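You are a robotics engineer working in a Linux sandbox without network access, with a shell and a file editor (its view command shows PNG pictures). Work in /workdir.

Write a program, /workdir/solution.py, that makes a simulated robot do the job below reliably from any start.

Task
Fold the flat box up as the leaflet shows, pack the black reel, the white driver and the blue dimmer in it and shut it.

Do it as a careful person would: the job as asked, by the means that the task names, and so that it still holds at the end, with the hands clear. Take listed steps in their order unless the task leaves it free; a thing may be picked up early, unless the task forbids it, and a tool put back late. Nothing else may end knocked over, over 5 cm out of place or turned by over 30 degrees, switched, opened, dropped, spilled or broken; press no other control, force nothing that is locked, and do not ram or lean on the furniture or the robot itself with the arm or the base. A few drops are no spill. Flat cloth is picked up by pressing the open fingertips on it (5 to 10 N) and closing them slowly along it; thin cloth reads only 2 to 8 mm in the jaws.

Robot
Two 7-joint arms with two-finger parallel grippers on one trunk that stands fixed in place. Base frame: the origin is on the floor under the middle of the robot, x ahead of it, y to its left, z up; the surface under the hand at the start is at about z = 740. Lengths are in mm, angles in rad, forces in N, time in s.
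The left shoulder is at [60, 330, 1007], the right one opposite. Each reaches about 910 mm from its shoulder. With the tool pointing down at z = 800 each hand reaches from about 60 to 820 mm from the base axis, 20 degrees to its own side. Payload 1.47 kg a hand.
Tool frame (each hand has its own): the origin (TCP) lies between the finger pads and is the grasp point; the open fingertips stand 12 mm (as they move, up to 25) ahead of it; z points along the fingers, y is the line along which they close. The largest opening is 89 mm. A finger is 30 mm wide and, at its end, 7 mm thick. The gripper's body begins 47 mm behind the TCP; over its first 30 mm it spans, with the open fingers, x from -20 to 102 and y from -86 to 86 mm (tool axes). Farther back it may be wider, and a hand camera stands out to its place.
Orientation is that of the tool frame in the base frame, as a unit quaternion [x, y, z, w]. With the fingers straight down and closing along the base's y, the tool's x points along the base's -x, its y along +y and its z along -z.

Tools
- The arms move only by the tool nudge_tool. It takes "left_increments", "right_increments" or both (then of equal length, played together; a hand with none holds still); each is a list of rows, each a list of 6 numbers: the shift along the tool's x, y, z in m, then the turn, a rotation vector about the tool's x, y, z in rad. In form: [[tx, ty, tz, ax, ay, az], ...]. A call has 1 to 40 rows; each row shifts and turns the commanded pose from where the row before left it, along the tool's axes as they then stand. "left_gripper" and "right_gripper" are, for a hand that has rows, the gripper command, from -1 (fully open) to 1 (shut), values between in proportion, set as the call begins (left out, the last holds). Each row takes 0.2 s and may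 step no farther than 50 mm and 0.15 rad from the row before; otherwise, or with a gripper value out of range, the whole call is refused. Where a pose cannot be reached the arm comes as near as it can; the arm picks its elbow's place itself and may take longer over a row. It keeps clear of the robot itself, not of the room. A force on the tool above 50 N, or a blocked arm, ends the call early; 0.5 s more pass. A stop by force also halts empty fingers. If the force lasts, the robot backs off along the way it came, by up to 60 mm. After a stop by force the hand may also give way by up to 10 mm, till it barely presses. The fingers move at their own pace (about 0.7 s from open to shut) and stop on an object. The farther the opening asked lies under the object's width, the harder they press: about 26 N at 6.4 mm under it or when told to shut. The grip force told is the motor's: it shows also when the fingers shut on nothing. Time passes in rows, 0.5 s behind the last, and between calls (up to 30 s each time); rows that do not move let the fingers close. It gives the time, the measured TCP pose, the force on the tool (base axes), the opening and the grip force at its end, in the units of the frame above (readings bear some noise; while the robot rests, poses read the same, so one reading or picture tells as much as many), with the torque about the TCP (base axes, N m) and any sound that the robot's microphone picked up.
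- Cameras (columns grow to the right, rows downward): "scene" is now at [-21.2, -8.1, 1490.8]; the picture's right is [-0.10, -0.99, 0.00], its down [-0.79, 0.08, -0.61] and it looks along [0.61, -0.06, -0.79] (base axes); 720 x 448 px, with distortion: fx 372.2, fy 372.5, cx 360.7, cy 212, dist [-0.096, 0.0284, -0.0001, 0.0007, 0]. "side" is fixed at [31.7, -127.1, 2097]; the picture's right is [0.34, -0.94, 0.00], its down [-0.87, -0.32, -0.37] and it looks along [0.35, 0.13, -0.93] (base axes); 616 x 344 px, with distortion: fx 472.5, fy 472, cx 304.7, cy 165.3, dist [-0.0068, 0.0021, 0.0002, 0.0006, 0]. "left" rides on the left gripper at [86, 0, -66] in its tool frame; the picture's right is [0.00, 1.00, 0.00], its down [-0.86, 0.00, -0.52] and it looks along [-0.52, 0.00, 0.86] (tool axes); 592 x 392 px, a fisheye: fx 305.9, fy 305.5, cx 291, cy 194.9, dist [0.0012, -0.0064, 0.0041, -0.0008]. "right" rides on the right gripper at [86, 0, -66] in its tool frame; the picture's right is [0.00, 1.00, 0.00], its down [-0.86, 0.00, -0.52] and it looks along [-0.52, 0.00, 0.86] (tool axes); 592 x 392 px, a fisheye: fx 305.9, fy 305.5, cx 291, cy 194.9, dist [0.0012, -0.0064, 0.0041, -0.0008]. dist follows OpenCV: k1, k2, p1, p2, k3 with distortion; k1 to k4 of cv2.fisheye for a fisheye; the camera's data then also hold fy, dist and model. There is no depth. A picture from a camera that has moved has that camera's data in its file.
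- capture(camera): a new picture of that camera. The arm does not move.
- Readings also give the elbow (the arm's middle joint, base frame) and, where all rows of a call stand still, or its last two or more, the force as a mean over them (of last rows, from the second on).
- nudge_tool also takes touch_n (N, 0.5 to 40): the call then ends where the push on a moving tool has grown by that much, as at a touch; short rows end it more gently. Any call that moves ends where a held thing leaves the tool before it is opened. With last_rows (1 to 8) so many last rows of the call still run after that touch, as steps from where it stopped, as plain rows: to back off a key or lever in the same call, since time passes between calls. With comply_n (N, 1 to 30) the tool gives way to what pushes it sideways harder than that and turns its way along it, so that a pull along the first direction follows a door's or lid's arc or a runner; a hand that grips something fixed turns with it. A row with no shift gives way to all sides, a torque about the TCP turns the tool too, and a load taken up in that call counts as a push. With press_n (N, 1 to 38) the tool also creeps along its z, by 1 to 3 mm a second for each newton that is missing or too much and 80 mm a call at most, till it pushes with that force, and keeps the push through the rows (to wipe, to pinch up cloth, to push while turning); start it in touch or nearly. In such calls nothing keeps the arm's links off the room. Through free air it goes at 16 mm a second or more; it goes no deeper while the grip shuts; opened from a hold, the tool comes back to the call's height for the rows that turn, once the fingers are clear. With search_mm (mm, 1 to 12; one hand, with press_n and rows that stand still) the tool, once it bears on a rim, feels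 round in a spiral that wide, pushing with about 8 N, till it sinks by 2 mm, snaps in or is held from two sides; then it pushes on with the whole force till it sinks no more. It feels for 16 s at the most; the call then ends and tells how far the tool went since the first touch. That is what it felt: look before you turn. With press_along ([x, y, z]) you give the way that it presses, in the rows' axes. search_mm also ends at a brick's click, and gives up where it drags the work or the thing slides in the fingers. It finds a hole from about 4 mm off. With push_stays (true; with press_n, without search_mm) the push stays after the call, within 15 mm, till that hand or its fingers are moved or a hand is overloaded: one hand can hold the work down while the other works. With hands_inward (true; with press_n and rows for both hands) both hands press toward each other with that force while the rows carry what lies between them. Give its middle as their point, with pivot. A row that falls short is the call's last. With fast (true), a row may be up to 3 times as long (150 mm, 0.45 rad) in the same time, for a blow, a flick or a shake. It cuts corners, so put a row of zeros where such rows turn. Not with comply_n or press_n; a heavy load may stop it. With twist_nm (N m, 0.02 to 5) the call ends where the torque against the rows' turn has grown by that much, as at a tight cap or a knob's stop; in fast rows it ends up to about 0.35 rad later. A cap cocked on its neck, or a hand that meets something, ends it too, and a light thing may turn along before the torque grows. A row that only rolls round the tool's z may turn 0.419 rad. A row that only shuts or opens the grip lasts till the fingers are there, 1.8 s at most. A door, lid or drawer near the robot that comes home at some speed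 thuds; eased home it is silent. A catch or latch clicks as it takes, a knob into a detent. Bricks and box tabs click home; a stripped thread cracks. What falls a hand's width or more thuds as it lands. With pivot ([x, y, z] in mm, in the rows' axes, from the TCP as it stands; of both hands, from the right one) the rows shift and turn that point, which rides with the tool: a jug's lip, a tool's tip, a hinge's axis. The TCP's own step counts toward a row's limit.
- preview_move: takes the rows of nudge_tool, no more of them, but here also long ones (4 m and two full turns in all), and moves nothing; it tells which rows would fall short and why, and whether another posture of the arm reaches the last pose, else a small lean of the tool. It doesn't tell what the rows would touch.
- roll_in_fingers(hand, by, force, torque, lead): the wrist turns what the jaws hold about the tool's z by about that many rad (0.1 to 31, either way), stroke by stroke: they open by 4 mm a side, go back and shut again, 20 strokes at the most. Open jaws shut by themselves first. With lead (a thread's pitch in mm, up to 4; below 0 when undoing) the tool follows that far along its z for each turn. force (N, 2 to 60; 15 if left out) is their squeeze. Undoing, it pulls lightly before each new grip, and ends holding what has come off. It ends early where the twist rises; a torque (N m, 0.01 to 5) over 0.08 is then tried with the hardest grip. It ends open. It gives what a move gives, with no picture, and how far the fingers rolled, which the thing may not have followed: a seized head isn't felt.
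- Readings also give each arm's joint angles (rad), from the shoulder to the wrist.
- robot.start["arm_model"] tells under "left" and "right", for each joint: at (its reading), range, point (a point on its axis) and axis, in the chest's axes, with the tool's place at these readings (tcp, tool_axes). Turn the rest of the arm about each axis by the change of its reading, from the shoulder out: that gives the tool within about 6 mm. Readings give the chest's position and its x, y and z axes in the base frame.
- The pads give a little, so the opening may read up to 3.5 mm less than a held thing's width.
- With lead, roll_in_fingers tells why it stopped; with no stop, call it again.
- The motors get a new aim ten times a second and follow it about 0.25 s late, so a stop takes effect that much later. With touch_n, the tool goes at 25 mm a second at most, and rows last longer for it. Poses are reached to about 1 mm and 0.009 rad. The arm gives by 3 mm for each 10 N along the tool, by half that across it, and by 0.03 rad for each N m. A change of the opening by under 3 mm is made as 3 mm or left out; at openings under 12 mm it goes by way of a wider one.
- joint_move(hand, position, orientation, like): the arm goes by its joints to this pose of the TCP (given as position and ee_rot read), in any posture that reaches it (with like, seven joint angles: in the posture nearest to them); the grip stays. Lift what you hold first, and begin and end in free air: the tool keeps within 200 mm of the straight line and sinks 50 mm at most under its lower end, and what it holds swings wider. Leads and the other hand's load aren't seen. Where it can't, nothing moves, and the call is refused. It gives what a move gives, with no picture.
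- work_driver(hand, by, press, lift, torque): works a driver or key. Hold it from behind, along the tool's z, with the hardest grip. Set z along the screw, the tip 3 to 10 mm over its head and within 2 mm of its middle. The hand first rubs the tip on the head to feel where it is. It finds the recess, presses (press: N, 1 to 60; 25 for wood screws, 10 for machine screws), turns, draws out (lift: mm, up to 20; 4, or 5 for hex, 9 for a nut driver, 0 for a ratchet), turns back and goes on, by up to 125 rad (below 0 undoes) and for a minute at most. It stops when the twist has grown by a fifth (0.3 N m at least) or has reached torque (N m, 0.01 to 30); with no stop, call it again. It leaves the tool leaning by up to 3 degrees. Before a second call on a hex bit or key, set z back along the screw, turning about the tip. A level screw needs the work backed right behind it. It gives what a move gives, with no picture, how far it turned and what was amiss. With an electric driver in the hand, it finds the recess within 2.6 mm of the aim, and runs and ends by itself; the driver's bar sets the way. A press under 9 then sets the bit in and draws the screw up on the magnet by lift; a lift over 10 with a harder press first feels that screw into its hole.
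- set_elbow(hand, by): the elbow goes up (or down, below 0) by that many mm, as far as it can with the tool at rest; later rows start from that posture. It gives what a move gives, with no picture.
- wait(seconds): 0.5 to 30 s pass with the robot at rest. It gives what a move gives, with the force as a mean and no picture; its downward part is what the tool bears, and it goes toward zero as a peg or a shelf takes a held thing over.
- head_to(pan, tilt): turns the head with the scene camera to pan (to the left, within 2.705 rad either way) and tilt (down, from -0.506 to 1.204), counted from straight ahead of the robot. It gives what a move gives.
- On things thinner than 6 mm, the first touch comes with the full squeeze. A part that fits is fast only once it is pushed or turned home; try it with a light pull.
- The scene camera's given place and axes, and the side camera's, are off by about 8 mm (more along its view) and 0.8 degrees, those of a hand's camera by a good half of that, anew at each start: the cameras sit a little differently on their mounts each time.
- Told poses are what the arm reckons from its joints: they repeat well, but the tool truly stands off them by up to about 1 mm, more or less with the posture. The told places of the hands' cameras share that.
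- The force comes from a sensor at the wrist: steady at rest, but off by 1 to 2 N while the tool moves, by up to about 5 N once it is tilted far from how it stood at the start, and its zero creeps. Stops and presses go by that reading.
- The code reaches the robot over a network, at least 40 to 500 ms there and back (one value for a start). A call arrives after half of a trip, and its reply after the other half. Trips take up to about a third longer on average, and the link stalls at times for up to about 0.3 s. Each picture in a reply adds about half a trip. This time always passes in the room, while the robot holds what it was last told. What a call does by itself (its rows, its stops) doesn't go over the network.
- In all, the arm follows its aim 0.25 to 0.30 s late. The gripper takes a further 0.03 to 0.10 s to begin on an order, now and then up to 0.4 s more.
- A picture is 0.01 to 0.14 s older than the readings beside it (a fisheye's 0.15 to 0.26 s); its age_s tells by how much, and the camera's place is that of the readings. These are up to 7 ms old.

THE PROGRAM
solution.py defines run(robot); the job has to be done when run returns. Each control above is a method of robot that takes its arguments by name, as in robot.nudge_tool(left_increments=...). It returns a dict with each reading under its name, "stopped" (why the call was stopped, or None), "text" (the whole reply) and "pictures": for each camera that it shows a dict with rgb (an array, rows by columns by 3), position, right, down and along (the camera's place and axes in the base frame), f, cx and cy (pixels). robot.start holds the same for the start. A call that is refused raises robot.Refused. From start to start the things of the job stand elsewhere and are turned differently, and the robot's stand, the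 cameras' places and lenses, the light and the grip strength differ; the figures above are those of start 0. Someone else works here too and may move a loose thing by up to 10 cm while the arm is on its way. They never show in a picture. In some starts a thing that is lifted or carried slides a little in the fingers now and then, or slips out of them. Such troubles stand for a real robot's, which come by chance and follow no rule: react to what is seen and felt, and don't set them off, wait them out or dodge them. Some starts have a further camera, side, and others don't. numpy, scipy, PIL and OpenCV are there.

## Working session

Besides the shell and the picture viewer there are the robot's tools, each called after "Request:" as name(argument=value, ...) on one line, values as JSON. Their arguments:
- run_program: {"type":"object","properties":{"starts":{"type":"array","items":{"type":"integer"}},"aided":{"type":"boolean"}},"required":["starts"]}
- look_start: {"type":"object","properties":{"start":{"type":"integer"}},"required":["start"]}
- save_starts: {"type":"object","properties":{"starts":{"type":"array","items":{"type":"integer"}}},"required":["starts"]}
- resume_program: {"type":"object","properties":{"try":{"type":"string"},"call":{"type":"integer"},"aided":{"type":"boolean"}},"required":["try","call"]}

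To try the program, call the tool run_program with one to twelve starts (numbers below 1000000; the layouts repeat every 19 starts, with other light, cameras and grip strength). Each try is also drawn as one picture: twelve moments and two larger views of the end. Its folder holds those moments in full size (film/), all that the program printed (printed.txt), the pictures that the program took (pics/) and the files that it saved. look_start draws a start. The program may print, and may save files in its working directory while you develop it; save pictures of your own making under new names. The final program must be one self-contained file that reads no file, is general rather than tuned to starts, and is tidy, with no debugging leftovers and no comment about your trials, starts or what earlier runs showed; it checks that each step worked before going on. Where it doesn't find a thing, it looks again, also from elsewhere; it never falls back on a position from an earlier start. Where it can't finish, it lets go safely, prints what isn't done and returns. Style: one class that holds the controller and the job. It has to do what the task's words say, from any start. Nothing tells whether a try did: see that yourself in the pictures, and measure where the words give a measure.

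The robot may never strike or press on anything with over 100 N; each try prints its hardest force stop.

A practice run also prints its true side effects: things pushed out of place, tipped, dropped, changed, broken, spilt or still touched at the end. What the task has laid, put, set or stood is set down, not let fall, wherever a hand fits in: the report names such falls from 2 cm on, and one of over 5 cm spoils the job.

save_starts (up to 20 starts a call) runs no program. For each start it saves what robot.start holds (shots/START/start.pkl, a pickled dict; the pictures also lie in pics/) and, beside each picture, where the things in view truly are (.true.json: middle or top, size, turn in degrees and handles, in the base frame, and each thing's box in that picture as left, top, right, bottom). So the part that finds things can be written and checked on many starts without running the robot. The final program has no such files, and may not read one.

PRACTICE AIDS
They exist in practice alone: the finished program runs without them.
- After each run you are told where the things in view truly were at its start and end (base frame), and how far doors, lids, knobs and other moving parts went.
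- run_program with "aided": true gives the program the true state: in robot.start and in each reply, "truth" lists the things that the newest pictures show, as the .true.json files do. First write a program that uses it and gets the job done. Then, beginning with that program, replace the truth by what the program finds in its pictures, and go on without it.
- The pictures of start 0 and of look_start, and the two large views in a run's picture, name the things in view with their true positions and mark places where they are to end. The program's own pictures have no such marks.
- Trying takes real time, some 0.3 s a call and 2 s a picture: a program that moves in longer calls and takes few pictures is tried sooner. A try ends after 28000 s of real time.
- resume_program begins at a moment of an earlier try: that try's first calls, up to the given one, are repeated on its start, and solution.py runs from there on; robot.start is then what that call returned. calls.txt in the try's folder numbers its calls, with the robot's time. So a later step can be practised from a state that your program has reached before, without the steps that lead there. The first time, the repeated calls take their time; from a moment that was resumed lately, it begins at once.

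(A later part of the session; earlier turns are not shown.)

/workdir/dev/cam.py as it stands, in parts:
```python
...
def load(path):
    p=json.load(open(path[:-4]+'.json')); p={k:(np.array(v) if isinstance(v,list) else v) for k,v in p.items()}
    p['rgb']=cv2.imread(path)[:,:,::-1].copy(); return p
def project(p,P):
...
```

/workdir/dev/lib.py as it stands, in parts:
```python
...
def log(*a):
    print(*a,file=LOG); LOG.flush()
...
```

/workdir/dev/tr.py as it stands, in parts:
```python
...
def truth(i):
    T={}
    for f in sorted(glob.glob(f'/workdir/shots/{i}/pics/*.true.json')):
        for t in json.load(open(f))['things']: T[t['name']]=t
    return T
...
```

```bash
cd /workdir; for f in e5 e6 e7 e8 e9 e12; do echo "#### $f"; cat dev/$f.py; done; cat dev/cam.py dev/tr.py dev/m.py dev/mk.sh dev/l.sh
```

```text
#### e5
def roll(d):
    w=40; h='right'
    def at(y,z,th,w):  # inner edge of the outer fingertip
        return d.W([0,y,z],rx(th)*DOWN,[0,-w/2,ahead(w)])
    U=lambda w:[0,w/2,ahead(w)]
    d.go(right=[at(-215,110,35,w),at(-215,25,35,w)],rw=w); d.show('pre',h,U(w))
    d.go(right=[at(-175,35,40,w),at(-115,48,55,w)],step=10,hold=2); d.show('up',h,U(w))
    d.go(right=at(-100,46,55,w),step=5,hold=2); d.show('20',h,U(w))
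    d.go(right=at(-89,42,55,w),step=5,hold=2); d.show('45',h,U(w))
    d.cap('scene','right')
    d.go(right=at(-88,40,25,w),step=5,turn=0.08,hold=2); d.show('th25',h,U(w))
    d.go(right=at(-88,36,0,w),step=5,turn=0.08,hold=2); d.show('th0',h,U(w))
    d.cap('right')
    d.go(right=at(-88,26,0,w),step=3,hold=2); d.show('z26',h,U(w))
    for w,z in ((32,20),(24,16),(16,14),(10,12)):
        d.go(right=at(-88,z,0,w),rw=w,step=3,hold=3); d.show('w%d'%w,h,U(w))
    d.cap('right')
    d.go(right=[],rw=0,hold=5); d.show('pinch',h,U(w))
    d.go(right=[],rw=30,hold=5); d.show('open',h,U(w))
    d.go(right=d.rel(h,[0,0,120]),hold=2); d.show('off',h,U(w))
def run(robot):
    d=Dev(robot); d.frame(); d.show('start')
    d.go(right=[d.rel('right',[0,-70,15]),d.rel('right',[0,-70,70])])
    roll(d)
    release(d,'left')
    d.go(left=d.W([0,200,200],DOWN),right=d.W([0,-100,200],DOWN))
    d.cap('scene','right'); d.show('end')
#### e6
def run(robot):
    d=Dev(robot); d.frame(); d.show('start')
    d.go(left=d.W([0,160,200],DOWN),right=[d.W([0,-200,200],rz(-90)*DOWN),d.W([0,-160,200],rz(180)*DOWN)],lw=0,rw=50)
    side(d,-1)
    d.go(right=[d.W([0,-160,150],rz(180)*DOWN),d.W([0,-200,150],rz(-90)*DOWN),d.W([0,-160,150],DOWN)])
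    release(d,'left')
    side(d,1)
    d.go(right=d.W([0,-160,150],DOWN))
    release(d,'left')
    hold(d,'right',(0,-130),rx(15)*DOWN,15)
    ear(d,'left',-1,1); ear(d,'left',1,1)
    release(d,'right')
    hold(d,'left',(0,45),rx(-35)*DOWN)
    ear(d,'right',-1,-1); ear(d,'right',1,-1)
    d.go(right=d.W([0,-200,150],rz(-90)*DOWN))
    front_lift(d)
    d.show('end')
#### e7
def run(robot):
    d=Dev(robot); d.frame(); d.show('start'); h='right'
    def at(y,z,th,w): return d.W([0,y,z],rx(th)*DOWN,[0,-w/2,ahead(w)])
    U=lambda w:[0,w/2,ahead(w)]
    d.go(left=d.rel('left',[-2,2,-9]),hold=2); d.show('h')
    w=24
    d.go(right=at(-88,4.5,0,w),step=3,hold=3); d.show('low',h,U(w))
    d.cap('right')
    for w in (18,14,10):
        d.go(right=at(-88,4.5,0,w),rw=w,step=3,hold=3); d.show('w%d'%w,h,U(w)); log(d.st['right_grip_force'])
    d.go(right=[],rw=0,hold=5); d.show('pinch',h,U(w)); log(d.st['right_grip_force'])
    d.call('wait',seconds=10); d.show('pinch',h,U(w))
    d.cap('right')
    d.go(right=[],rw=24,hold=5); d.show('open',h,U(w))
#### e8
def run(robot):
    d=Dev(robot); d.frame(); d.show('start'); h='right'
    d.go(left=d.W([0,350,150],DOWN),right=d.W([0,60,150],DOWN),lw=46)
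    wing(d,1,163,3)
    d.go(left=[d.W([0,350,150],DOWN),d.W([0,400,150],rz(90)*DOWN),d.W([0,350,150],rz(180)*DOWN)])
    release(d,'right')
    wing(d,-1,163,3)
    d.go(left=[d.W([0,350,150],rz(180)*DOWN),d.W([0,380,150],rz(270)*DOWN)])
    release(d,'right')
    flap(d,168,10)
    release(d,'right')
    d.go(left=[d.W([0,400,150],rz(a)*DOWN) for a in (270,180,90,0)],right=d.W([0,-100,150],DOWN))
    d.cap('scene')
    d.show('end')
#### e9
def run(robot):
    d=Dev(robot); d.frame(); d.show('start'); h='right'
    d.go(left=[d.rel('left',[0,40,10]),d.rel('left',[0,40,100])])
    release(d,'right'); d.show('flap')
    pinch_front(d)
    raise_lid(d)
    unpinch(d)
    d.go(left=[d.W([0,350,250],rz(a)*DOWN) for a in (270,180,90,0)])
    d.show('raised')
    shut(d)
    d.cap('scene')
    d.show('end')
#### e12
def run(robot):
    d=Dev(robot); d.frame(); d.show('start')
    d.call('head_to',pan=0.1,tilt=0.98)
    for h,s in (('left',1),('right',-1)):
        d.call('joint_move',hand=h,position=[300,490*s,1020],orientation=list((rz(90*s)*DOWN).as_quat()),like=[-0.5,-0.4,0,2.2,0,1.2,-2.0]); d.cmd[h]=d.pose(h)
    park=dict(d.cmd); V=[]
    def cap(c): V.append((c,d.cap(c),dict(d.T)))
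    cap('scene')
    c=d.B[0]
    for h,s in (('left',1),('right',-1)):
        y=c[1]+s*30
        for p,R in (([c[0],y+s*60,1000],rx(-25*s)*rz(90*s)*DOWN),([c[0]-90,y,920],DOWN),([c[0],y,950],rz(90*s)*DOWN),([c[0]+30,y,940],ry(-25)*rz(180)*DOWN)):
            d.go(**{h:(A(p),R)},hold=2); cap(h)
        d.go(**{h:park[h]})
    for n in ('black reel','white driver','blue dimmer'):
        p=A(d.T[n]['centre']); R=rx(20)*rz(-90)*DOWN
        d.go(right=(p+[0,0,230]-R.apply([86,0,-66]),R),hold=2); cap('right')
    R={'left':rx(-20)*rz(180)*DOWN,'right':rx(20)*rz(180)*DOWN}; P={'left':[0,190],'right':[0,-10]}
    d.go(**{h:[d.W([*P[h],150],R[h],TIP),d.W([*P[h],8],R[h],TIP)] for h in P},lw=0,rw=0,hold=1)
    for z,step,sg in ((-2,10,1),(-6,20,-1)):
        d.go(**{h:d.W([*P[h],z],R[h],TIP) for h in P},step=3,hold=2); d.show('press')
        c0,R0=d.B; W={h:[] for h in P}
        for t in (1/3,2/3,1):
            d.B=(c0+sg*t*A([-30,50,0]),R0*rz(-10*t*sg))
            for h in P: W[h].append(d.W([*P[h],z],R[h],TIP))
        d.go(**W,step=step,hold=2); d.show('drag'); log(d.B[0],d.B[1].as_euler('xyz',degrees=True)[2])
    d.go(**{h:d.W([*P[h],150],R[h],TIP) for h in P},step=20)
    d.go(**park,hold=2); cap('scene'); d.show('end')
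    pickle.dump(V,open('views.pkl','wb'))
import numpy as np, cv2, json
def load(path):
    p=json.load(open(path[:-4]+'.json')); p={k:(np.array(v) if isinstance(v,list) else v) for k,v in p.items()}
    p['rgb']=cv2.imread(path)[:,:,::-1].copy(); return p
def project(p,P):
    d=np.asarray(P,float)-p['position']
    x,y,z=d@p['right'],d@p['down'],d@p['along']
    k=p['dist']
    if p['model']=='fisheye':
        r=np.hypot(x,y)+1e-9; t=np.arctan2(r,z); t2=t*t
        s=t*(1+t2*(k[0]+t2*(k[1]+t2*(k[2]+t2*k[3]))))/r
        u,v=x*s,y*s; ok=t<1.08
    else:
        zz=np.maximum(z,1e-6);a,b=x/zz,y/zz; r2=a*a+b*b
        s=1+r2*(k[0]+r2*(k[1]+r2*k[4]))
        u=a*s+2*k[2]*a*b+k[3]*(r2+2*a*a); v=b*s+k[2]*(r2+2*b*b)+2*k[3]*a*b; ok=(z>0)&(r2<2.5)
    return np.where(ok,u*p['f']+p['cx'],-1e4),np.where(ok,v*p['fy']+p['cy'],-1e4)
def ortho(p,c,yaw,x0,x1,y0,y1,z,s):
    X,Y=np.meshgrid(np.arange(x0,x1,1/s),np.arange(y1,y0,-1/s))
    a=np.radians(yaw)
    P=np.stack([c[0]+np.cos(a)*X-np.sin(a)*Y,c[1]+np.sin(a)*X+np.cos(a)*Y,X*0+z],-1)
    u,v=project(p,P)
    return cv2.remap(p['rgb'],u.astype('f4'),v.astype('f4'),cv2.INTER_CUBIC)
def grid(im,x0,x1,y0,y1,s,st=20):
    o=im.copy()
    for x in range(int(np.ceil(x0/st))*st,int(x1),st):
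        cv2.line(o,(int((x-x0)*s),0),(int((x-x0)*s),im.shape[0]),(0,255,255),1)
    for y in range(int(np.ceil(y0/st))*st,int(y1),st):
        cv2.line(o,(0,int((y1-y)*s)),(im.shape[1],int((y1-y)*s)),(0,255,255),1)
    o=cv2.addWeighted(o,0.25,im,0.75,0)
    for x in range(int(np.ceil(x0/st))*st,int(x1),st): cv2.putText(o,str(x),(int((x-x0)*s)+2,12),0,0.4,(255,255,0),1)
    for y in range(int(np.ceil(y0/st))*st,int(y1),st): cv2.putText(o,str(y),(2,int((y1-y)*s)-2),0,0.4,(255,255,0),1)
    return o
import json,glob,numpy as np,pickle
def truth(i):
    T={}
    for f in sorted(glob.glob(f'/workdir/shots/{i}/pics/*.true.json')):
        for t in json.load(open(f))['things']: T[t['name']]=t
    return T
if __name__=='__main__':
    names=set()
    for i in range(19):
        T=truth(i); names|=set(T)
        s=pickle.load(open(f'/workdir/shots/{i}/start.pkl','rb'))
        print(i,*[(T[n]['centre'],T[n]['yaw']) for n in ['flat box','black reel','white driver','blue dimmer']],T['flat box']['size'],T['black reel']['size'],T['white driver']['size'],T['blue dimmer']['size'],s['chest position'])
    print(names)
    acc={}
    for i in range(19):
        T=truth(i); c=np.array(T['flat box']['centre']); 
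        a=np.radians(T['flat box']['yaw'])
        R=np.array([[np.cos(a),np.sin(a),0],[-np.sin(a),np.cos(a),0],[0,0,1]])
        for n,t in T.items():
            if 'pivot' in t:
                acc.setdefault(n,[]).append(np.r_[R@(t['centre']-c),R@(t['pivot']-c),R@t['axis'],R@(t['handles'][0]-c) if 'handles' in t else [0,0,0],t['shut_open']])
    np.set_printoptions(precision=1,suppress=True,linewidth=200)
    for n,v in acc.items(): print(n.ljust(28),len(v),np.mean(v,0),np.std(v,0).max().round(1))
import sys,glob,cv2,numpy as np,os
# montage: m.py [run-prefix|-] glob cols scale
run=sorted(glob.glob('/workdir/runs/'+(sys.argv[1] if sys.argv[1]!='-' else '')+'*'))[-1]
fs=[f for f in sorted(glob.glob(run+'/pics/'+sys.argv[2]+'.png')) if not os.path.basename(f).startswith('000')]
if len(sys.argv)>5: fs=eval('fs['+sys.argv[5]+']') if ':' in sys.argv[5] else [fs[int(i)] for i in sys.argv[5].split(',')]
c=int(sys.argv[3]); s=float(sys.argv[4]); ims=[]
for f in fs:
    im=cv2.imread(f)
    if 'left' in f or 'right' in f: im=im[::-1,::-1]
    im=cv2.resize(im,(int(592*s),int(392*s)),interpolation=cv2.INTER_AREA if s<1 else cv2.INTER_CUBIC)
    im=(255*(im/255.)**0.75).astype('u1')
    cv2.putText(im,os.path.basename(f)[:-4],(5,15),0,0.5,(0,0,255),1); ims.append(im)
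while len(ims)%c: ims.append(ims[0]*0)
cv2.imwrite('/workdir/dev/a.png',np.vstack([np.hstack(ims[i:i+c]) for i in range(0,len(ims),c)]))
cat /workdir/dev/lib.py "$@" > /workdir/solution.py && python3 -m py_compile /workdir/solution.py
for d in $(ls -d /workdir/runs/* | tail -${1:-1}); do echo $d; cut -c1-230 $d/log.txt; done
```

View /workdir/start0/pics/000_scene.png

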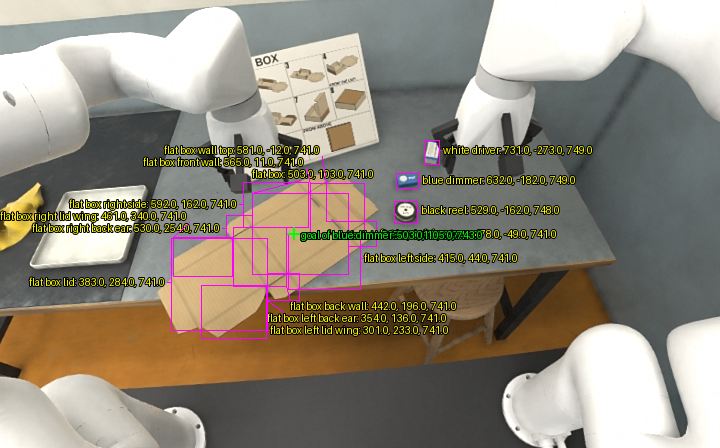

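```bash
cd /workdir; python3 dev/tr.py | head -19 | cut -c1-150; ls runs; ls runs/029_start22 runs/029_start22/pics; python3 dev/m.py 029 '*' 4 0.7
```

```text
0 ([503.0, 103.0, 741.0], 34.0) ([529.0, -162.0, 748.0], -102.0) ([731.0, -273.0, 749.0], 161.0) ([632.0, -182.0, 749.0], -84.0) [163.0, 173.0, 3.0] [
1 ([441.0, 150.0, 741.0], 38.0) ([597.0, -192.0, 748.0], -163.0) ([440.0, -182.0, 749.0], 159.0) ([323.0, -46.0, 749.0], -60.0) [163.0, 173.0, 3.0] [5
2 ([369.0, 78.0, 741.0], -9.0) ([276.0, -172.0, 748.0], -74.0) ([387.0, -237.0, 749.0], -73.0) ([533.0, -76.0, 749.0], 178.0) [163.0, 173.0, 3.0] [56.
3 ([585.0, -3.0, 741.0], 2.0) ([512.0, -359.0, 748.0], -20.0) ([634.0, -277.0, 749.0], 106.0) ([721.0, -249.0, 749.0], 7.0) [163.0, 173.0, 3.0] [56.0,
4 ([425.0, 66.0, 741.0], 21.0) ([376.0, -230.0, 748.0], -141.0) ([691.0, -87.0, 749.0], 136.0) ([582.0, -162.0, 749.0], 121.0) [163.0, 173.0, 3.0] [56
5 ([391.0, 52.0, 741.0], 18.0) ([395.0, -204.0, 748.0], 39.0) ([284.0, -215.0, 749.0], -97.0) ([521.0, -209.0, 749.0], -27.0) [163.0, 173.0, 3.0] [56.
6 ([472.0, 168.0, 741.0], -3.0) ([330.0, -36.0, 748.0], 165.0) ([580.0, -176.0, 749.0], 100.0) ([469.0, -115.0, 749.0], -177.0) [163.0, 173.0, 3.0] [5
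7 ([457.0, 28.0, 741.0], 5.0) ([365.0, -288.0, 748.0], -18.0) ([465.0, -347.0, 749.0], 151.0) ([636.0, -242.0, 749.0], -98.0) [163.0, 173.0, 3.0] [56.
8 ([485.0, 221.0, 741.0], 21.0) ([461.0, -184.0, 748.0], 150.0) ([448.0, -22.0, 749.0], -168.0) ([703.0, -60.0, 749.0], -64.0) [163.0, 173.0, 3.0] [56
9 ([480.0, 202.0, 741.0], -31.0) ([701.0, -115.0, 748.0], -154.0) ([474.0, -168.0, 749.0], -142.0) ([472.0, -48.0, 749.0], 107.0) [163.0, 173.0, 3.0] 
10 ([501.0, 130.0, 741.0], 23.0) ([622.0, -127.0, 748.0], -30.0) ([416.0, -180.0, 749.0], 120.0) ([333.0, -93.0, 749.0], -121.0) [163.0, 173.0, 3.0] [
11 ([349.0, 69.0, 741.0], -27.0) ([236.0, -257.0, 748.0], -10.0) ([366.0, -203.0, 749.0], 96.0) ([457.0, -272.0, 749.0], 77.0) [163.0, 173.0, 3.0] [56
12 ([422.0, 71.0, 741.0], 15.0) ([518.0, -180.0, 748.0], -132.0) ([469.0, -386.0, 749.0], -37.0) ([616.0, -245.0, 749.0], 58.0) [163.0, 173.0, 3.0] [5
13 ([426.0, 90.0, 741.0], 5.0) ([373.0, -298.0, 748.0], -175.0) ([355.0, -185.0, 749.0], -37.0) ([467.0, -226.0, 749.0], -54.0) [163.0, 173.0, 3.0] [5
14 ([465.0, 225.0, 741.0], -7.0) ([673.0, 58.0, 748.0], 45.0) ([543.0, -119.0, 749.0], -22.0) ([444.0, -21.0, 749.0], 67.0) [163.0, 173.0, 3.0] [56.0,
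15 ([360.0, -9.0, 741.0], 5.0) ([530.0, -311.0, 748.0], 89.0) ([419.0, -312.0, 749.0], -59.0) ([263.0, -233.0, 749.0], 105.0) [163.0, 173.0, 3.0] [56.
16 ([478.0, 124.0, 741.0], -15.0) ([486.0, -155.0, 748.0], -94.0) ([671.0, -30.0, 749.0], -105.0) ([652.0, -139.0, 749.0], -10.0) [163.0, 173.0, 3.0] 
17 ([526.0, 218.0, 741.0], 14.0) ([441.0, -97.0, 748.0], 175.0) ([619.0, -241.0, 749.0], 55.0) ([600.0, -66.0, 749.0], -147.0) [163.0, 173.0, 3.0] [56
18 ([506.0, 172.0, 741.0], -12.0) ([657.0, -138.0, 748.0], 144.0) ([384.0, -144.0, 749.0], 46.0) ([556.0, -102.0, 749.0], -34.0) [163.0, 173.0, 3.0] [
002_start18
003_start7
004_start7
005_start7
006_start7
007_start7
008_start7
009_start7
010_start7
011_start7
012_start7
013_start7
014_start7
015_start15
015_start7
016_start7
017_start7
018_start7
019_start7
020_start7
021_start7
022_start7
023_start7
024_start7
025_start7
026_start7
027_start4
028_start4
029_start22
029_start29
runs/029_start22:
calls.txt
film
film.png
log.txt
pics
printed.txt
solution.py
views.pkl

runs/029_start22/pics:
000_left.json
000_left.png
000_right.json
000_right.png
000_scene.json
000_scene.png
000_side.json
000_side.png
005_scene.json
005_scene.png
007_left.json
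007_left.png
010_left.json
010_left.png
012_left.json
012_left.png
015_left.json
015_left.png
019_right.json
019_right.png
021_right.json
021_right.png
024_right.json
024_right.png
026_right.json
026_right.png
030_right.json
030_right.png
033_right.json
033_right.png
035_right.json
035_right.png
046_scene.json
046_scene.png
```

View /workdir/dev/a.png

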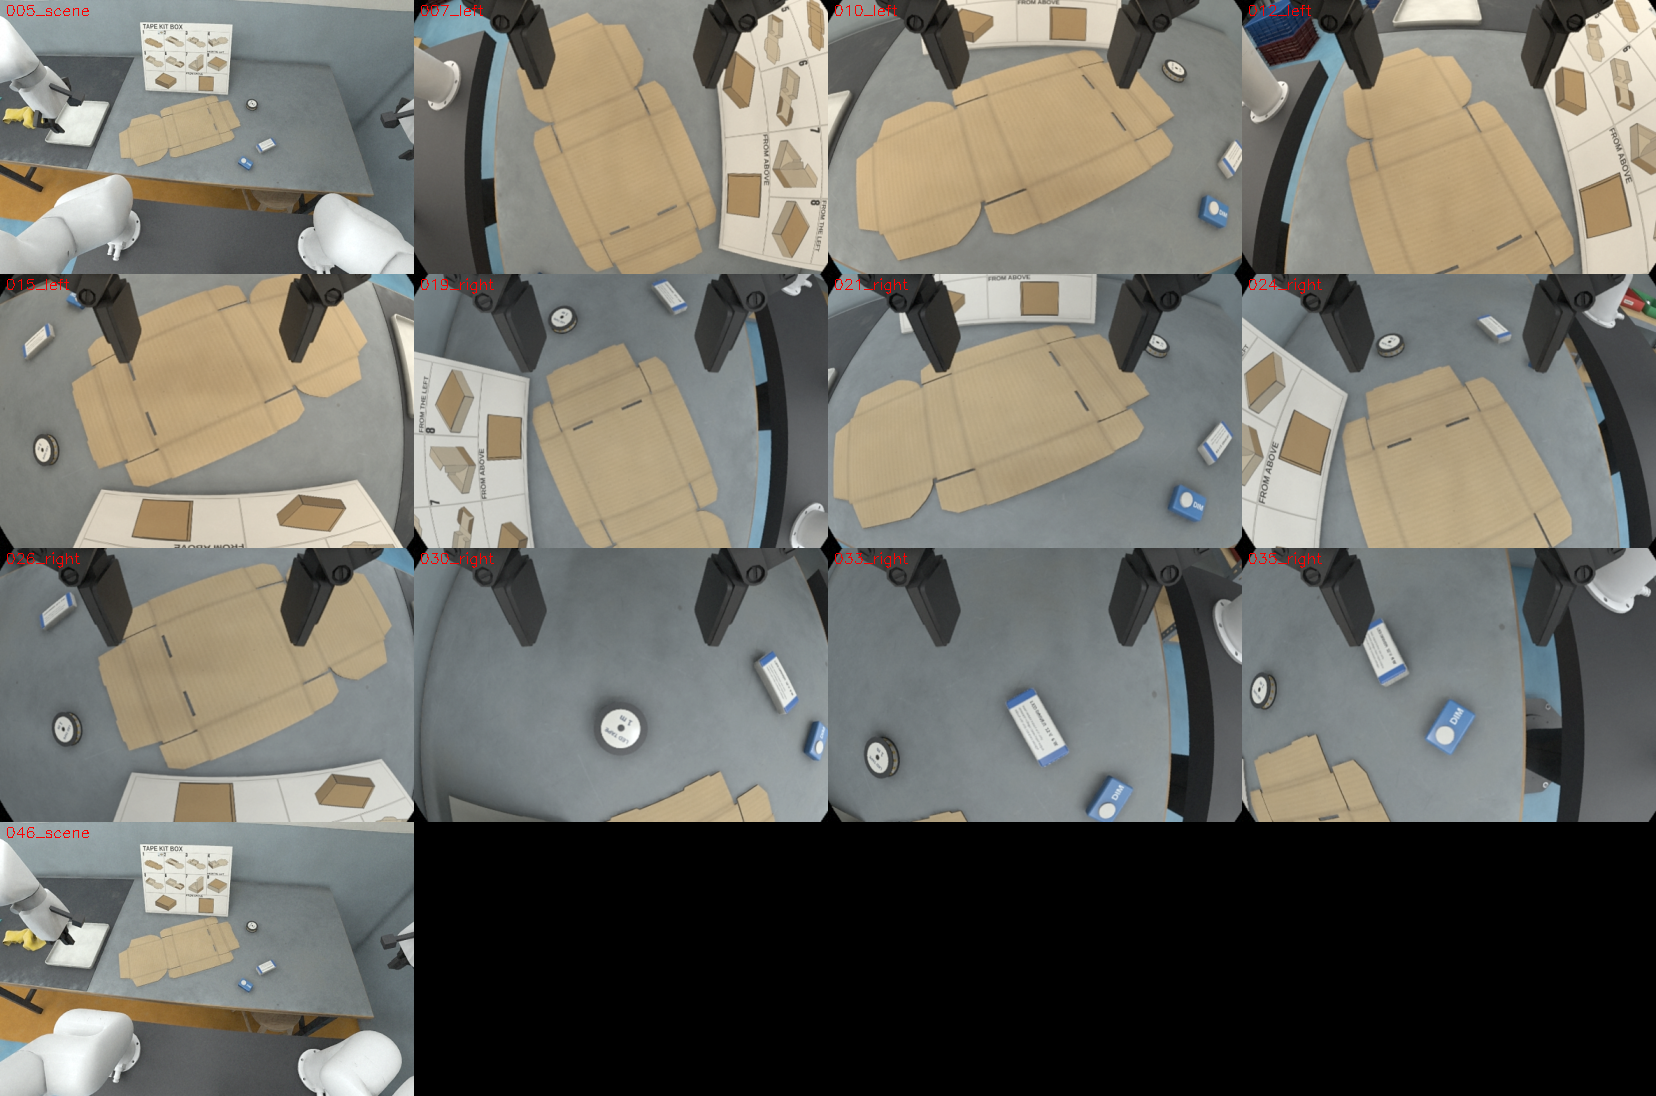

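View /workdir/dev/scenes0.png

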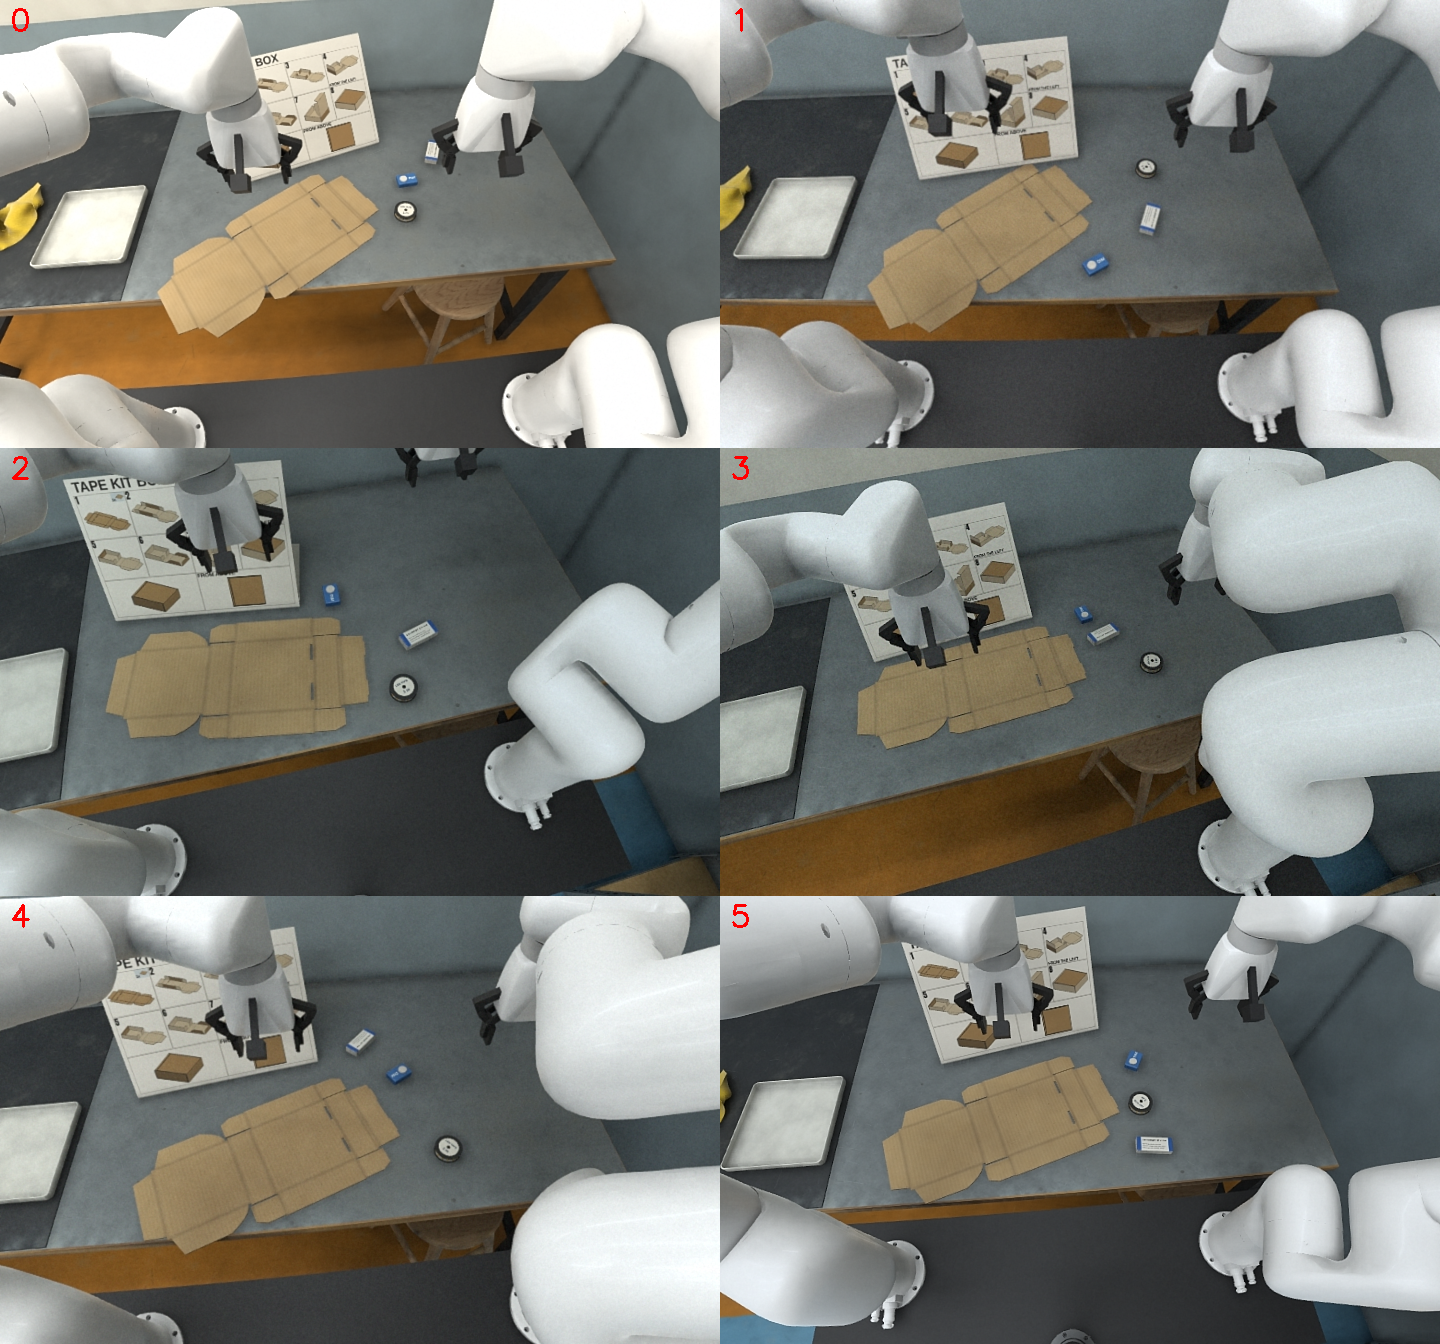

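```bash
cd /workdir; python3 - <<'E'
import sys; sys.path.insert(0,'dev')
from tr import truth
import pickle, numpy as np
T=truth(0)
print([n for n in T if not n.startswith('flat box')])
for i in range(19):
    T=truth(i)
    print(i,[(n,t['centre'],t['yaw'],t['size']) for n,t in T.items() if not n.startswith(('flat box','black','white d','blue'))])
s=pickle.load(open('shots/0/start.pkl','rb'))
print(s.keys()); print(s['arm_model']['right'])
print({k:v for k,v in s['pictures']['right'].items() if k!='rgb'})
E
cat runs/029_start22/printed.txt | cut -c1-600; cat runs/029_start22/log.txt
```

```text
['black reel', 'white driver', 'blue dimmer']
0 []
1 [('box leaflet', [703.0, 209.0, 873.0], -80.0, [420.0, 193.0, 265.0])]
2 [('box leaflet', [647.0, 192.0, 873.0], -98.0, [420.0, 193.0, 265.0])]
3 []
4 [('box leaflet', [709.0, 244.0, 873.0], -81.0, [420.0, 193.0, 265.0])]
5 [('box leaflet', [689.0, 92.0, 873.0], -78.0, [420.0, 193.0, 265.0])]
6 []
7 []
8 []
9 []
10 []
11 [('box leaflet', [746.0, 140.0, 873.0], -86.0, [420.0, 193.0, 265.0])]
12 []
13 [('box leaflet', [723.0, 5.0, 873.0], -76.0, [420.0, 193.0, 265.0])]
14 []
15 [('box leaflet', [712.0, 17.0, 873.0], -98.0, [420.0, 193.0, 265.0])]
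16 []
17 []
18 [('box leaflet', [831.0, 209.0, 873.0], -80.0, [420.0, 193.0, 265.0])]
dict_keys(['stopped', 'text', 'clock', 'left_position', 'left_ee_rot', 'left_contact_force', 'left_ft_torque', 'left_grip_width', 'left_grip_force', 'left_joint angles', 'left_elbow', 'right_position', 'right_ee_rot', 'right_contact_force', 'right_ft_torque', 'right_grip_width', 'right_grip_force', 'right_joint angles', 'right_elbow', 'chest position', 'chest axes', 'head pan, tilt', 'pictures', 'arm_model'])
{'at': [1.32924, -0.68015, -0.77911, 2.20592, -0.46112, 1.46904, -2.41676], 'range': [[-3.05433, 3.05433], [-2.02458, 2.05949], [-3.05433, 3.05433], [-0.05236, 3.15905], [-3.05433, 3.05433], [-1.65806, 3.10669], [-3.05433, 3.05433]], 'point': [[60.0, -330.0, 0.0], [60.0, -330.0, 0.0], [15.9, -508.9, 227.8], [58.7, -489.6, 251.3], [341.9, -284.9, 285.8], [341.9, -284.9, 285.8], [398.9, -234.5, 188.8]], 'axis': [[0.0, 0.0, 1.0], [-0.971, 0.2393, 0.0], [-0.1505, -0.6107, 0.7775], [-0.5601, 0.7007, 0.4419], [0.7451, 0.6593, -0.101], [-0.6627, 0.7489, -0.0009], [0.001, -0.0003, -1.0]], 'slides': [False, False, False, False, False, False, False], 'tcp': [399.1, -234.6, 39.0], 'tool_axes': [[-1.0, 0.0005, -0.001], [0.0005, 1.0, -0.0003], [0.001, -0.0003, -1.0]]}
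{'position': array([ 312.6, -234.6, 1112.2]), 'right': array([ 1.e-04,  1.e+00, -2.e-04]), 'down': array([8.554e-01, 1.000e-04, 5.178e-01]), 'along': array([ 5.179e-01, -2.000e-04, -8.554e-01]), 'f': 305.9, 'cx': 291.0, 'cy': 194.9, 'fy': 305.5, 'dist': array([ 0.0012, -0.0064,  0.0041, -0.0008]), 'model': 'fisheye', 'age_s': 0.171}
0 0s start: L[-198.9   93.3  339.6] e[0. 0. 0.] F[0. 0. 0.] w88.8 R[-121.  -328.2  253.1] e[0. 0. 0.] F[0. 0. 0.] w88.8 | box[585, -3, 741] y2 t0
30 60s press: L[  1.4 197.8  26.2] e[ 1.4 -0.5  5.4] F[-1.5 -0.   6.8] w0.0 R[  0.7 -18.5  26.5] e[ 0.7 -0.2  5.7] F[-4.7 -1.   9.6] w0.0 | 
31 63s drag: L[  2.2 195.5  26. ] e[ 2.2 -2.8  5.2] F[-0.8 -2.7  6.8] w0.0 R[  5.  -19.9  26.7] e[ 5.  -1.6  5.9] F[ 1.5 -1.8  7.4] w0.0 | box[567, 38, 741] y-4 t0
[555.  47. 740.] -8.0
32 64s press: L[  2.3 195.5  25.6] e[ 2.3 -2.8  8.8] F[-4.2 -2.6 13.4] w0.0 R[  5.  -20.   26.4] e[ 5.  -1.7  9.6] F[ 0.1 -2.8 12.6] w0.0 | 
33 66s drag: L[  5.5 203.3  25.8] e[5.5 5.  9. ] F[ 1.3  6.2 11.9] w0.0 R[  1.2 -13.5  26.4] e[1.2 4.9 9.6] F[-4.2  4.  13.2] w0.0 | box[590, 2, 741] y2 t0
[585.  -3. 740.] 2.000000000000001
36 73s end: L[-268.9  502.   280.5] e[-0.4 -1.3  0.4] F[ 0.2  0.2 -0.3] w0.0 R[-302.2 -475.6  279.9] e[-0.3  1.2  0.6] F[-0.4  0.2 -0.1] w0.0 | box[590, 0, 742] y2 t0
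```

```bash
cd /workdir; python3 - <<'E'
import sys; sys.path.insert(0,'dev')
from cam import *
import pickle
ims=[]
for i in range(19):
    s=pickle.load(open(f'shots/{i}/start.pkl','rb'))
    p=s['pictures']['scene']
    X,Y=np.meshgrid(np.arange(1000,100,-4.),np.arange(900,-500,-4.),indexing='ij')
    u,v=project(p,np.stack([X,Y,X*0+740],-1))
    im=cv2.remap(p['rgb'],u.astype('f4'),v.astype('f4'),cv2.INTER_LINEAR)[:,:,::-1].copy()
    o=im.copy()
    for x in range(200,1000,100): cv2.line(o,(0,(1000-x)//4),(350,(1000-x)//4),(0,255,255) if x!=500 else (0,0,255),1)
    for y in range(-400,900,100): cv2.line(o,((900-y)//4,0),((900-y)//4,225),(0,255,255) if y not in(0,500) else (0,0,255),1)
    im=cv2.addWeighted(im,.75,o,.25,0)
    cv2.putText(im,str(i),(5,20),0,0.7,(0,0,255),2); ims.append(im)
ims.append(ims[0]*0)
cv2.imwrite('dev/a.png',np.vstack([np.hstack(ims[i:i+5]) for i in range(0,20,5)]))
E
```

```text
(no output)
```

View /workdir/dev/a.png

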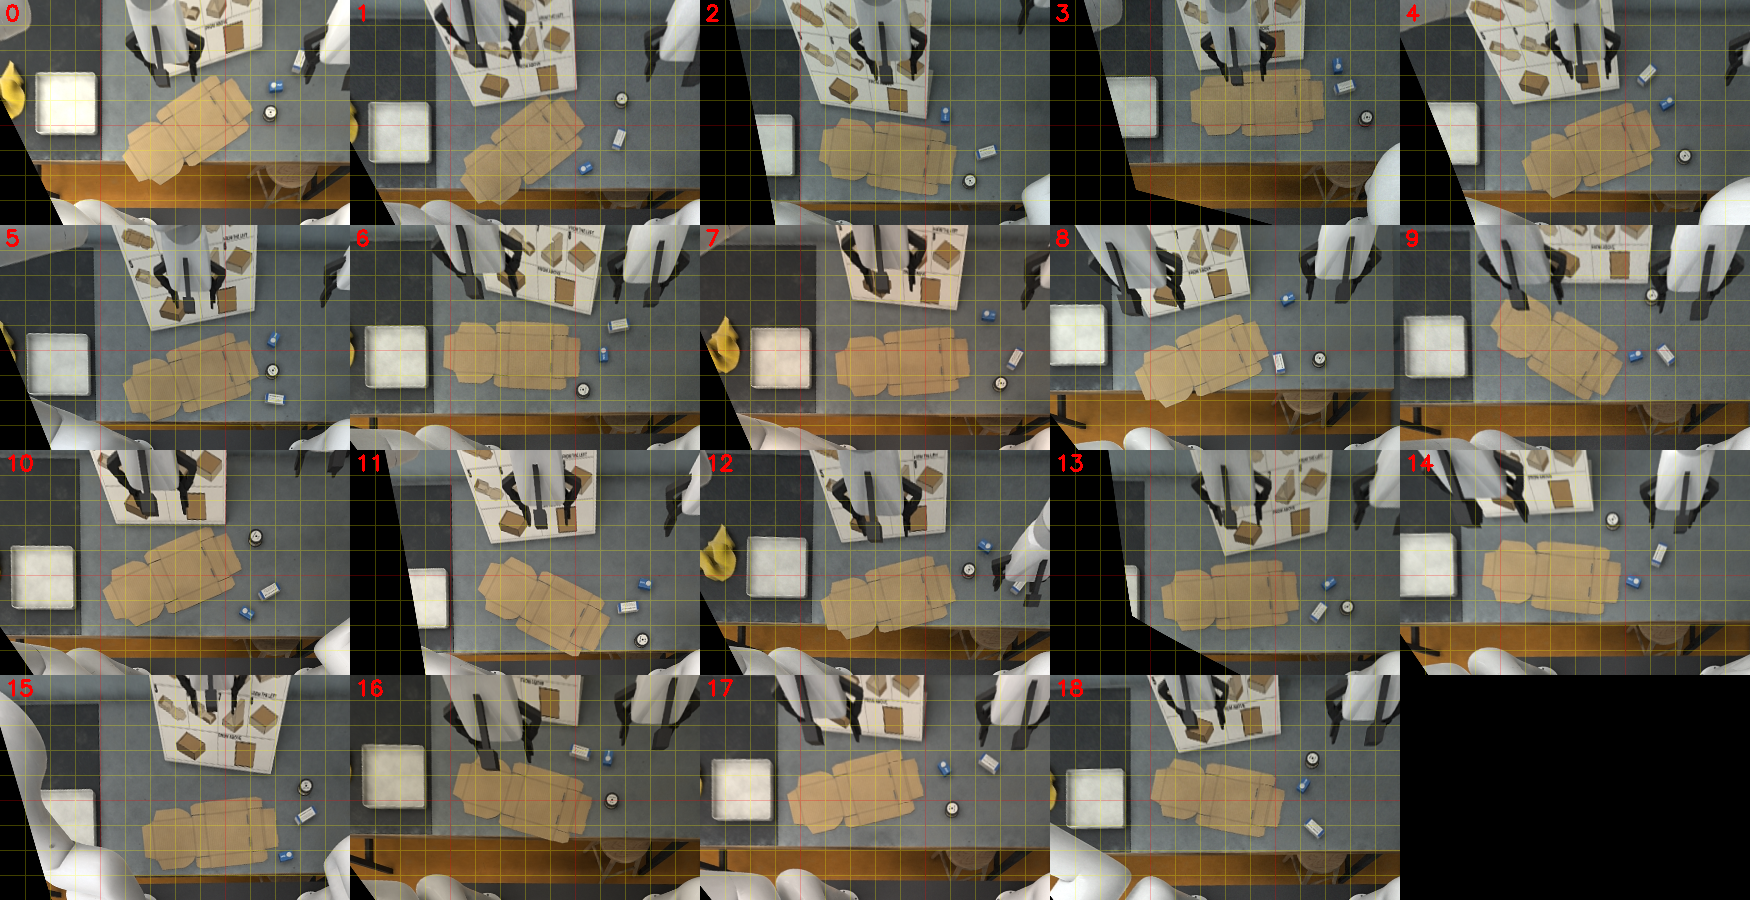

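```bash
cd /workdir; python3 - <<'E'
import sys; sys.path.insert(0,'dev')
from cam import *
from tr import truth
import pickle
np.set_printoptions(precision=2,suppress=True,linewidth=200)
def samp(p,P):
    u,v=project(p,np.array(P,float)); return np.median(cv2.remap(p['rgb'],u.astype('f4')[None],v.astype('f4')[None],cv2.INTER_LINEAR)[0],0)+0.5
for i in range(19):
    s=pickle.load(open(f'shots/{i}/start.pkl','rb')); p=s['pictures']['scene']; T=truth(i)
    g=np.random.default_rng(0)
    tab=samp(p,np.c_[g.uniform(380,650,500),g.uniform(-400,-100,500),np.full(500,740)])
    c=np.array(T['flat box']['centre'])
    card=samp(p,c+g.uniform(-50,50,(100,3))*[1,1,0])
    fl=samp(p,np.c_[g.uniform(185,200,50),g.uniform(0,300,50),np.full(50,740)])
    dm=samp(p,np.array(T['blue dimmer']['centre'])+g.uniform(-17,17,(100,3))*[1,1,0]+[0,0,9])
    dr=samp(p,np.array(T['white driver']['centre'])+g.uniform(-12,12,(100,3))*[1,1,0]+[0,0,9])
    f=lambda c:(lambda q:np.array([q[1],np.log(q[0]/q[2]),np.log(q[0]/q[1])]))(c/tab)
    print(i,tab,'card',f(card),'floor',f(fl),'dim',f(dm),'drv',f(dr))
V=pickle.load(open('runs/029_start29/views.pkl','rb'))
ims=[]
for k,(x,y) in ((0,(330,120)),(2,(300,60)),(6,(380,60))):
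    im=V[k][1]['rgb'][y:y+80,x:x+90].astype('f4')
    a=cv2.resize(im[:,:,::-1],None,fx=6,fy=6,interpolation=0)
    b=cv2.resize(np.repeat(((im[...,0]-im[...,2])*2+50)[...,None],3,2),None,fx=6,fy=6,interpolation=0)
    ims.append(np.vstack([a,b]))
cv2.imwrite('dev/a.png',np.clip(np.hstack(ims),0,255).astype('u1'))
E
```

```text
0 [117.5 121.5 118.5] card [1.4  0.52 0.21] floor [0.88 1.26 0.46] dim [ 0.88 -0.49 -0.18] drv [1.72 0.09 0.05]
1 [91.5 96.5 97.5] card [1.45 0.53 0.21] floor [0.73 1.48 0.49] dim [ 1.11 -0.67 -0.31] drv [1.93 0.1  0.05]
2 [78.5 87.5 87.5] card [1.4  0.56 0.23] floor [0.6  0.75 0.37] dim [ 1.05 -0.69 -0.33] drv [1.94 0.11 0.07]
3 [79.5 87.5 84.5] card [1.37 0.5  0.21] floor [0.89 1.3  0.48] dim [ 0.97 -0.63 -0.24] drv [1.82 0.07 0.07]
4 [81.5 87.5 88.5] card [1.43 0.56 0.22] floor [0.82 1.41 0.48] dim [ 1.1  -0.46 -0.15] drv [2.04 0.11 0.05]
5 [87.5 94.5 96.5] card [1.38 0.55 0.21] floor [0.75 1.37 0.47] dim [ 0.88 -0.17 -0.09] drv [ 1.62 -0.01  0.04]
6 [83.5 88.5 85.5] card [1.53 0.54 0.22] floor [0.86 1.46 0.49] dim [ 1.09 -0.76 -0.37] drv [1.85 0.11 0.07]
7 [97.5 95.5 89.5] card [1.4  0.53 0.22] floor [0.82 1.37 0.46] dim [ 0.98 -0.41 -0.1 ] drv [1.84 0.1  0.06]
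8 [90.5 97.5 96.5] card [1.55 0.52 0.21] floor [0.87 1.27 0.48] dim [ 1.04 -0.45 -0.1 ] drv [1.99 0.1  0.06]
9 [93.5 99.5 99.5] card [1.43 0.52 0.21] floor [0.79 1.33 0.47] dim [ 1.09 -0.55 -0.2 ] drv [1.86 0.1  0.06]
10 [88.5 91.5 90.5] card [1.48 0.54 0.21] floor [0.79 1.48 0.5 ] dim [ 1.05 -0.77 -0.39] drv [1.53 0.12 0.07]
11 [ 96.5 100.5  99.5] card [1.41 0.54 0.22] floor [0.81 0.49 0.25] dim [ 1.01 -0.69 -0.31] drv [2.   0.11 0.06]
12 [93.5 97.5 96.5] card [1.42 0.53 0.2 ] floor [0.77 1.31 0.48] dim [ 0.93 -0.28 -0.06] drv [1.5  0.04 0.04]
13 [81.5 86.5 85.5] card [1.39 0.55 0.22] floor [1.09 0.36 0.19] dim [ 1.02 -0.54 -0.19] drv [2.05 0.1  0.06]
14 [94.5 99.5 99. ] card [1.5  0.51 0.2 ] floor [0.91 1.29 0.46] dim [ 0.97 -0.17 -0.09] drv [ 1.37 -0.09 -0.01]
15 [89.5 93.5 91.5] card [1.45 0.53 0.22] floor [0.74 1.17 0.47] dim [ 1.04 -0.78 -0.35] drv [1.94 0.09 0.07]
16 [81.5 82.5 76.5] card [1.47 0.54 0.21] floor [0.87 1.33 0.48] dim [ 0.97 -0.5  -0.16] drv [2.04 0.09 0.06]
17 [100.5 101.5  98.5] card [1.46 0.52 0.21] floor [0.85 1.3  0.46] dim [ 0.91 -0.5  -0.25] drv [1.3  0.11 0.07]
18 [86.5 92.5 91.5] card [1.45 0.54 0.23] floor [0.83 1.37 0.49] dim [ 1.01 -0.45 -0.13] drv [2.02 0.11 0.07]
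```

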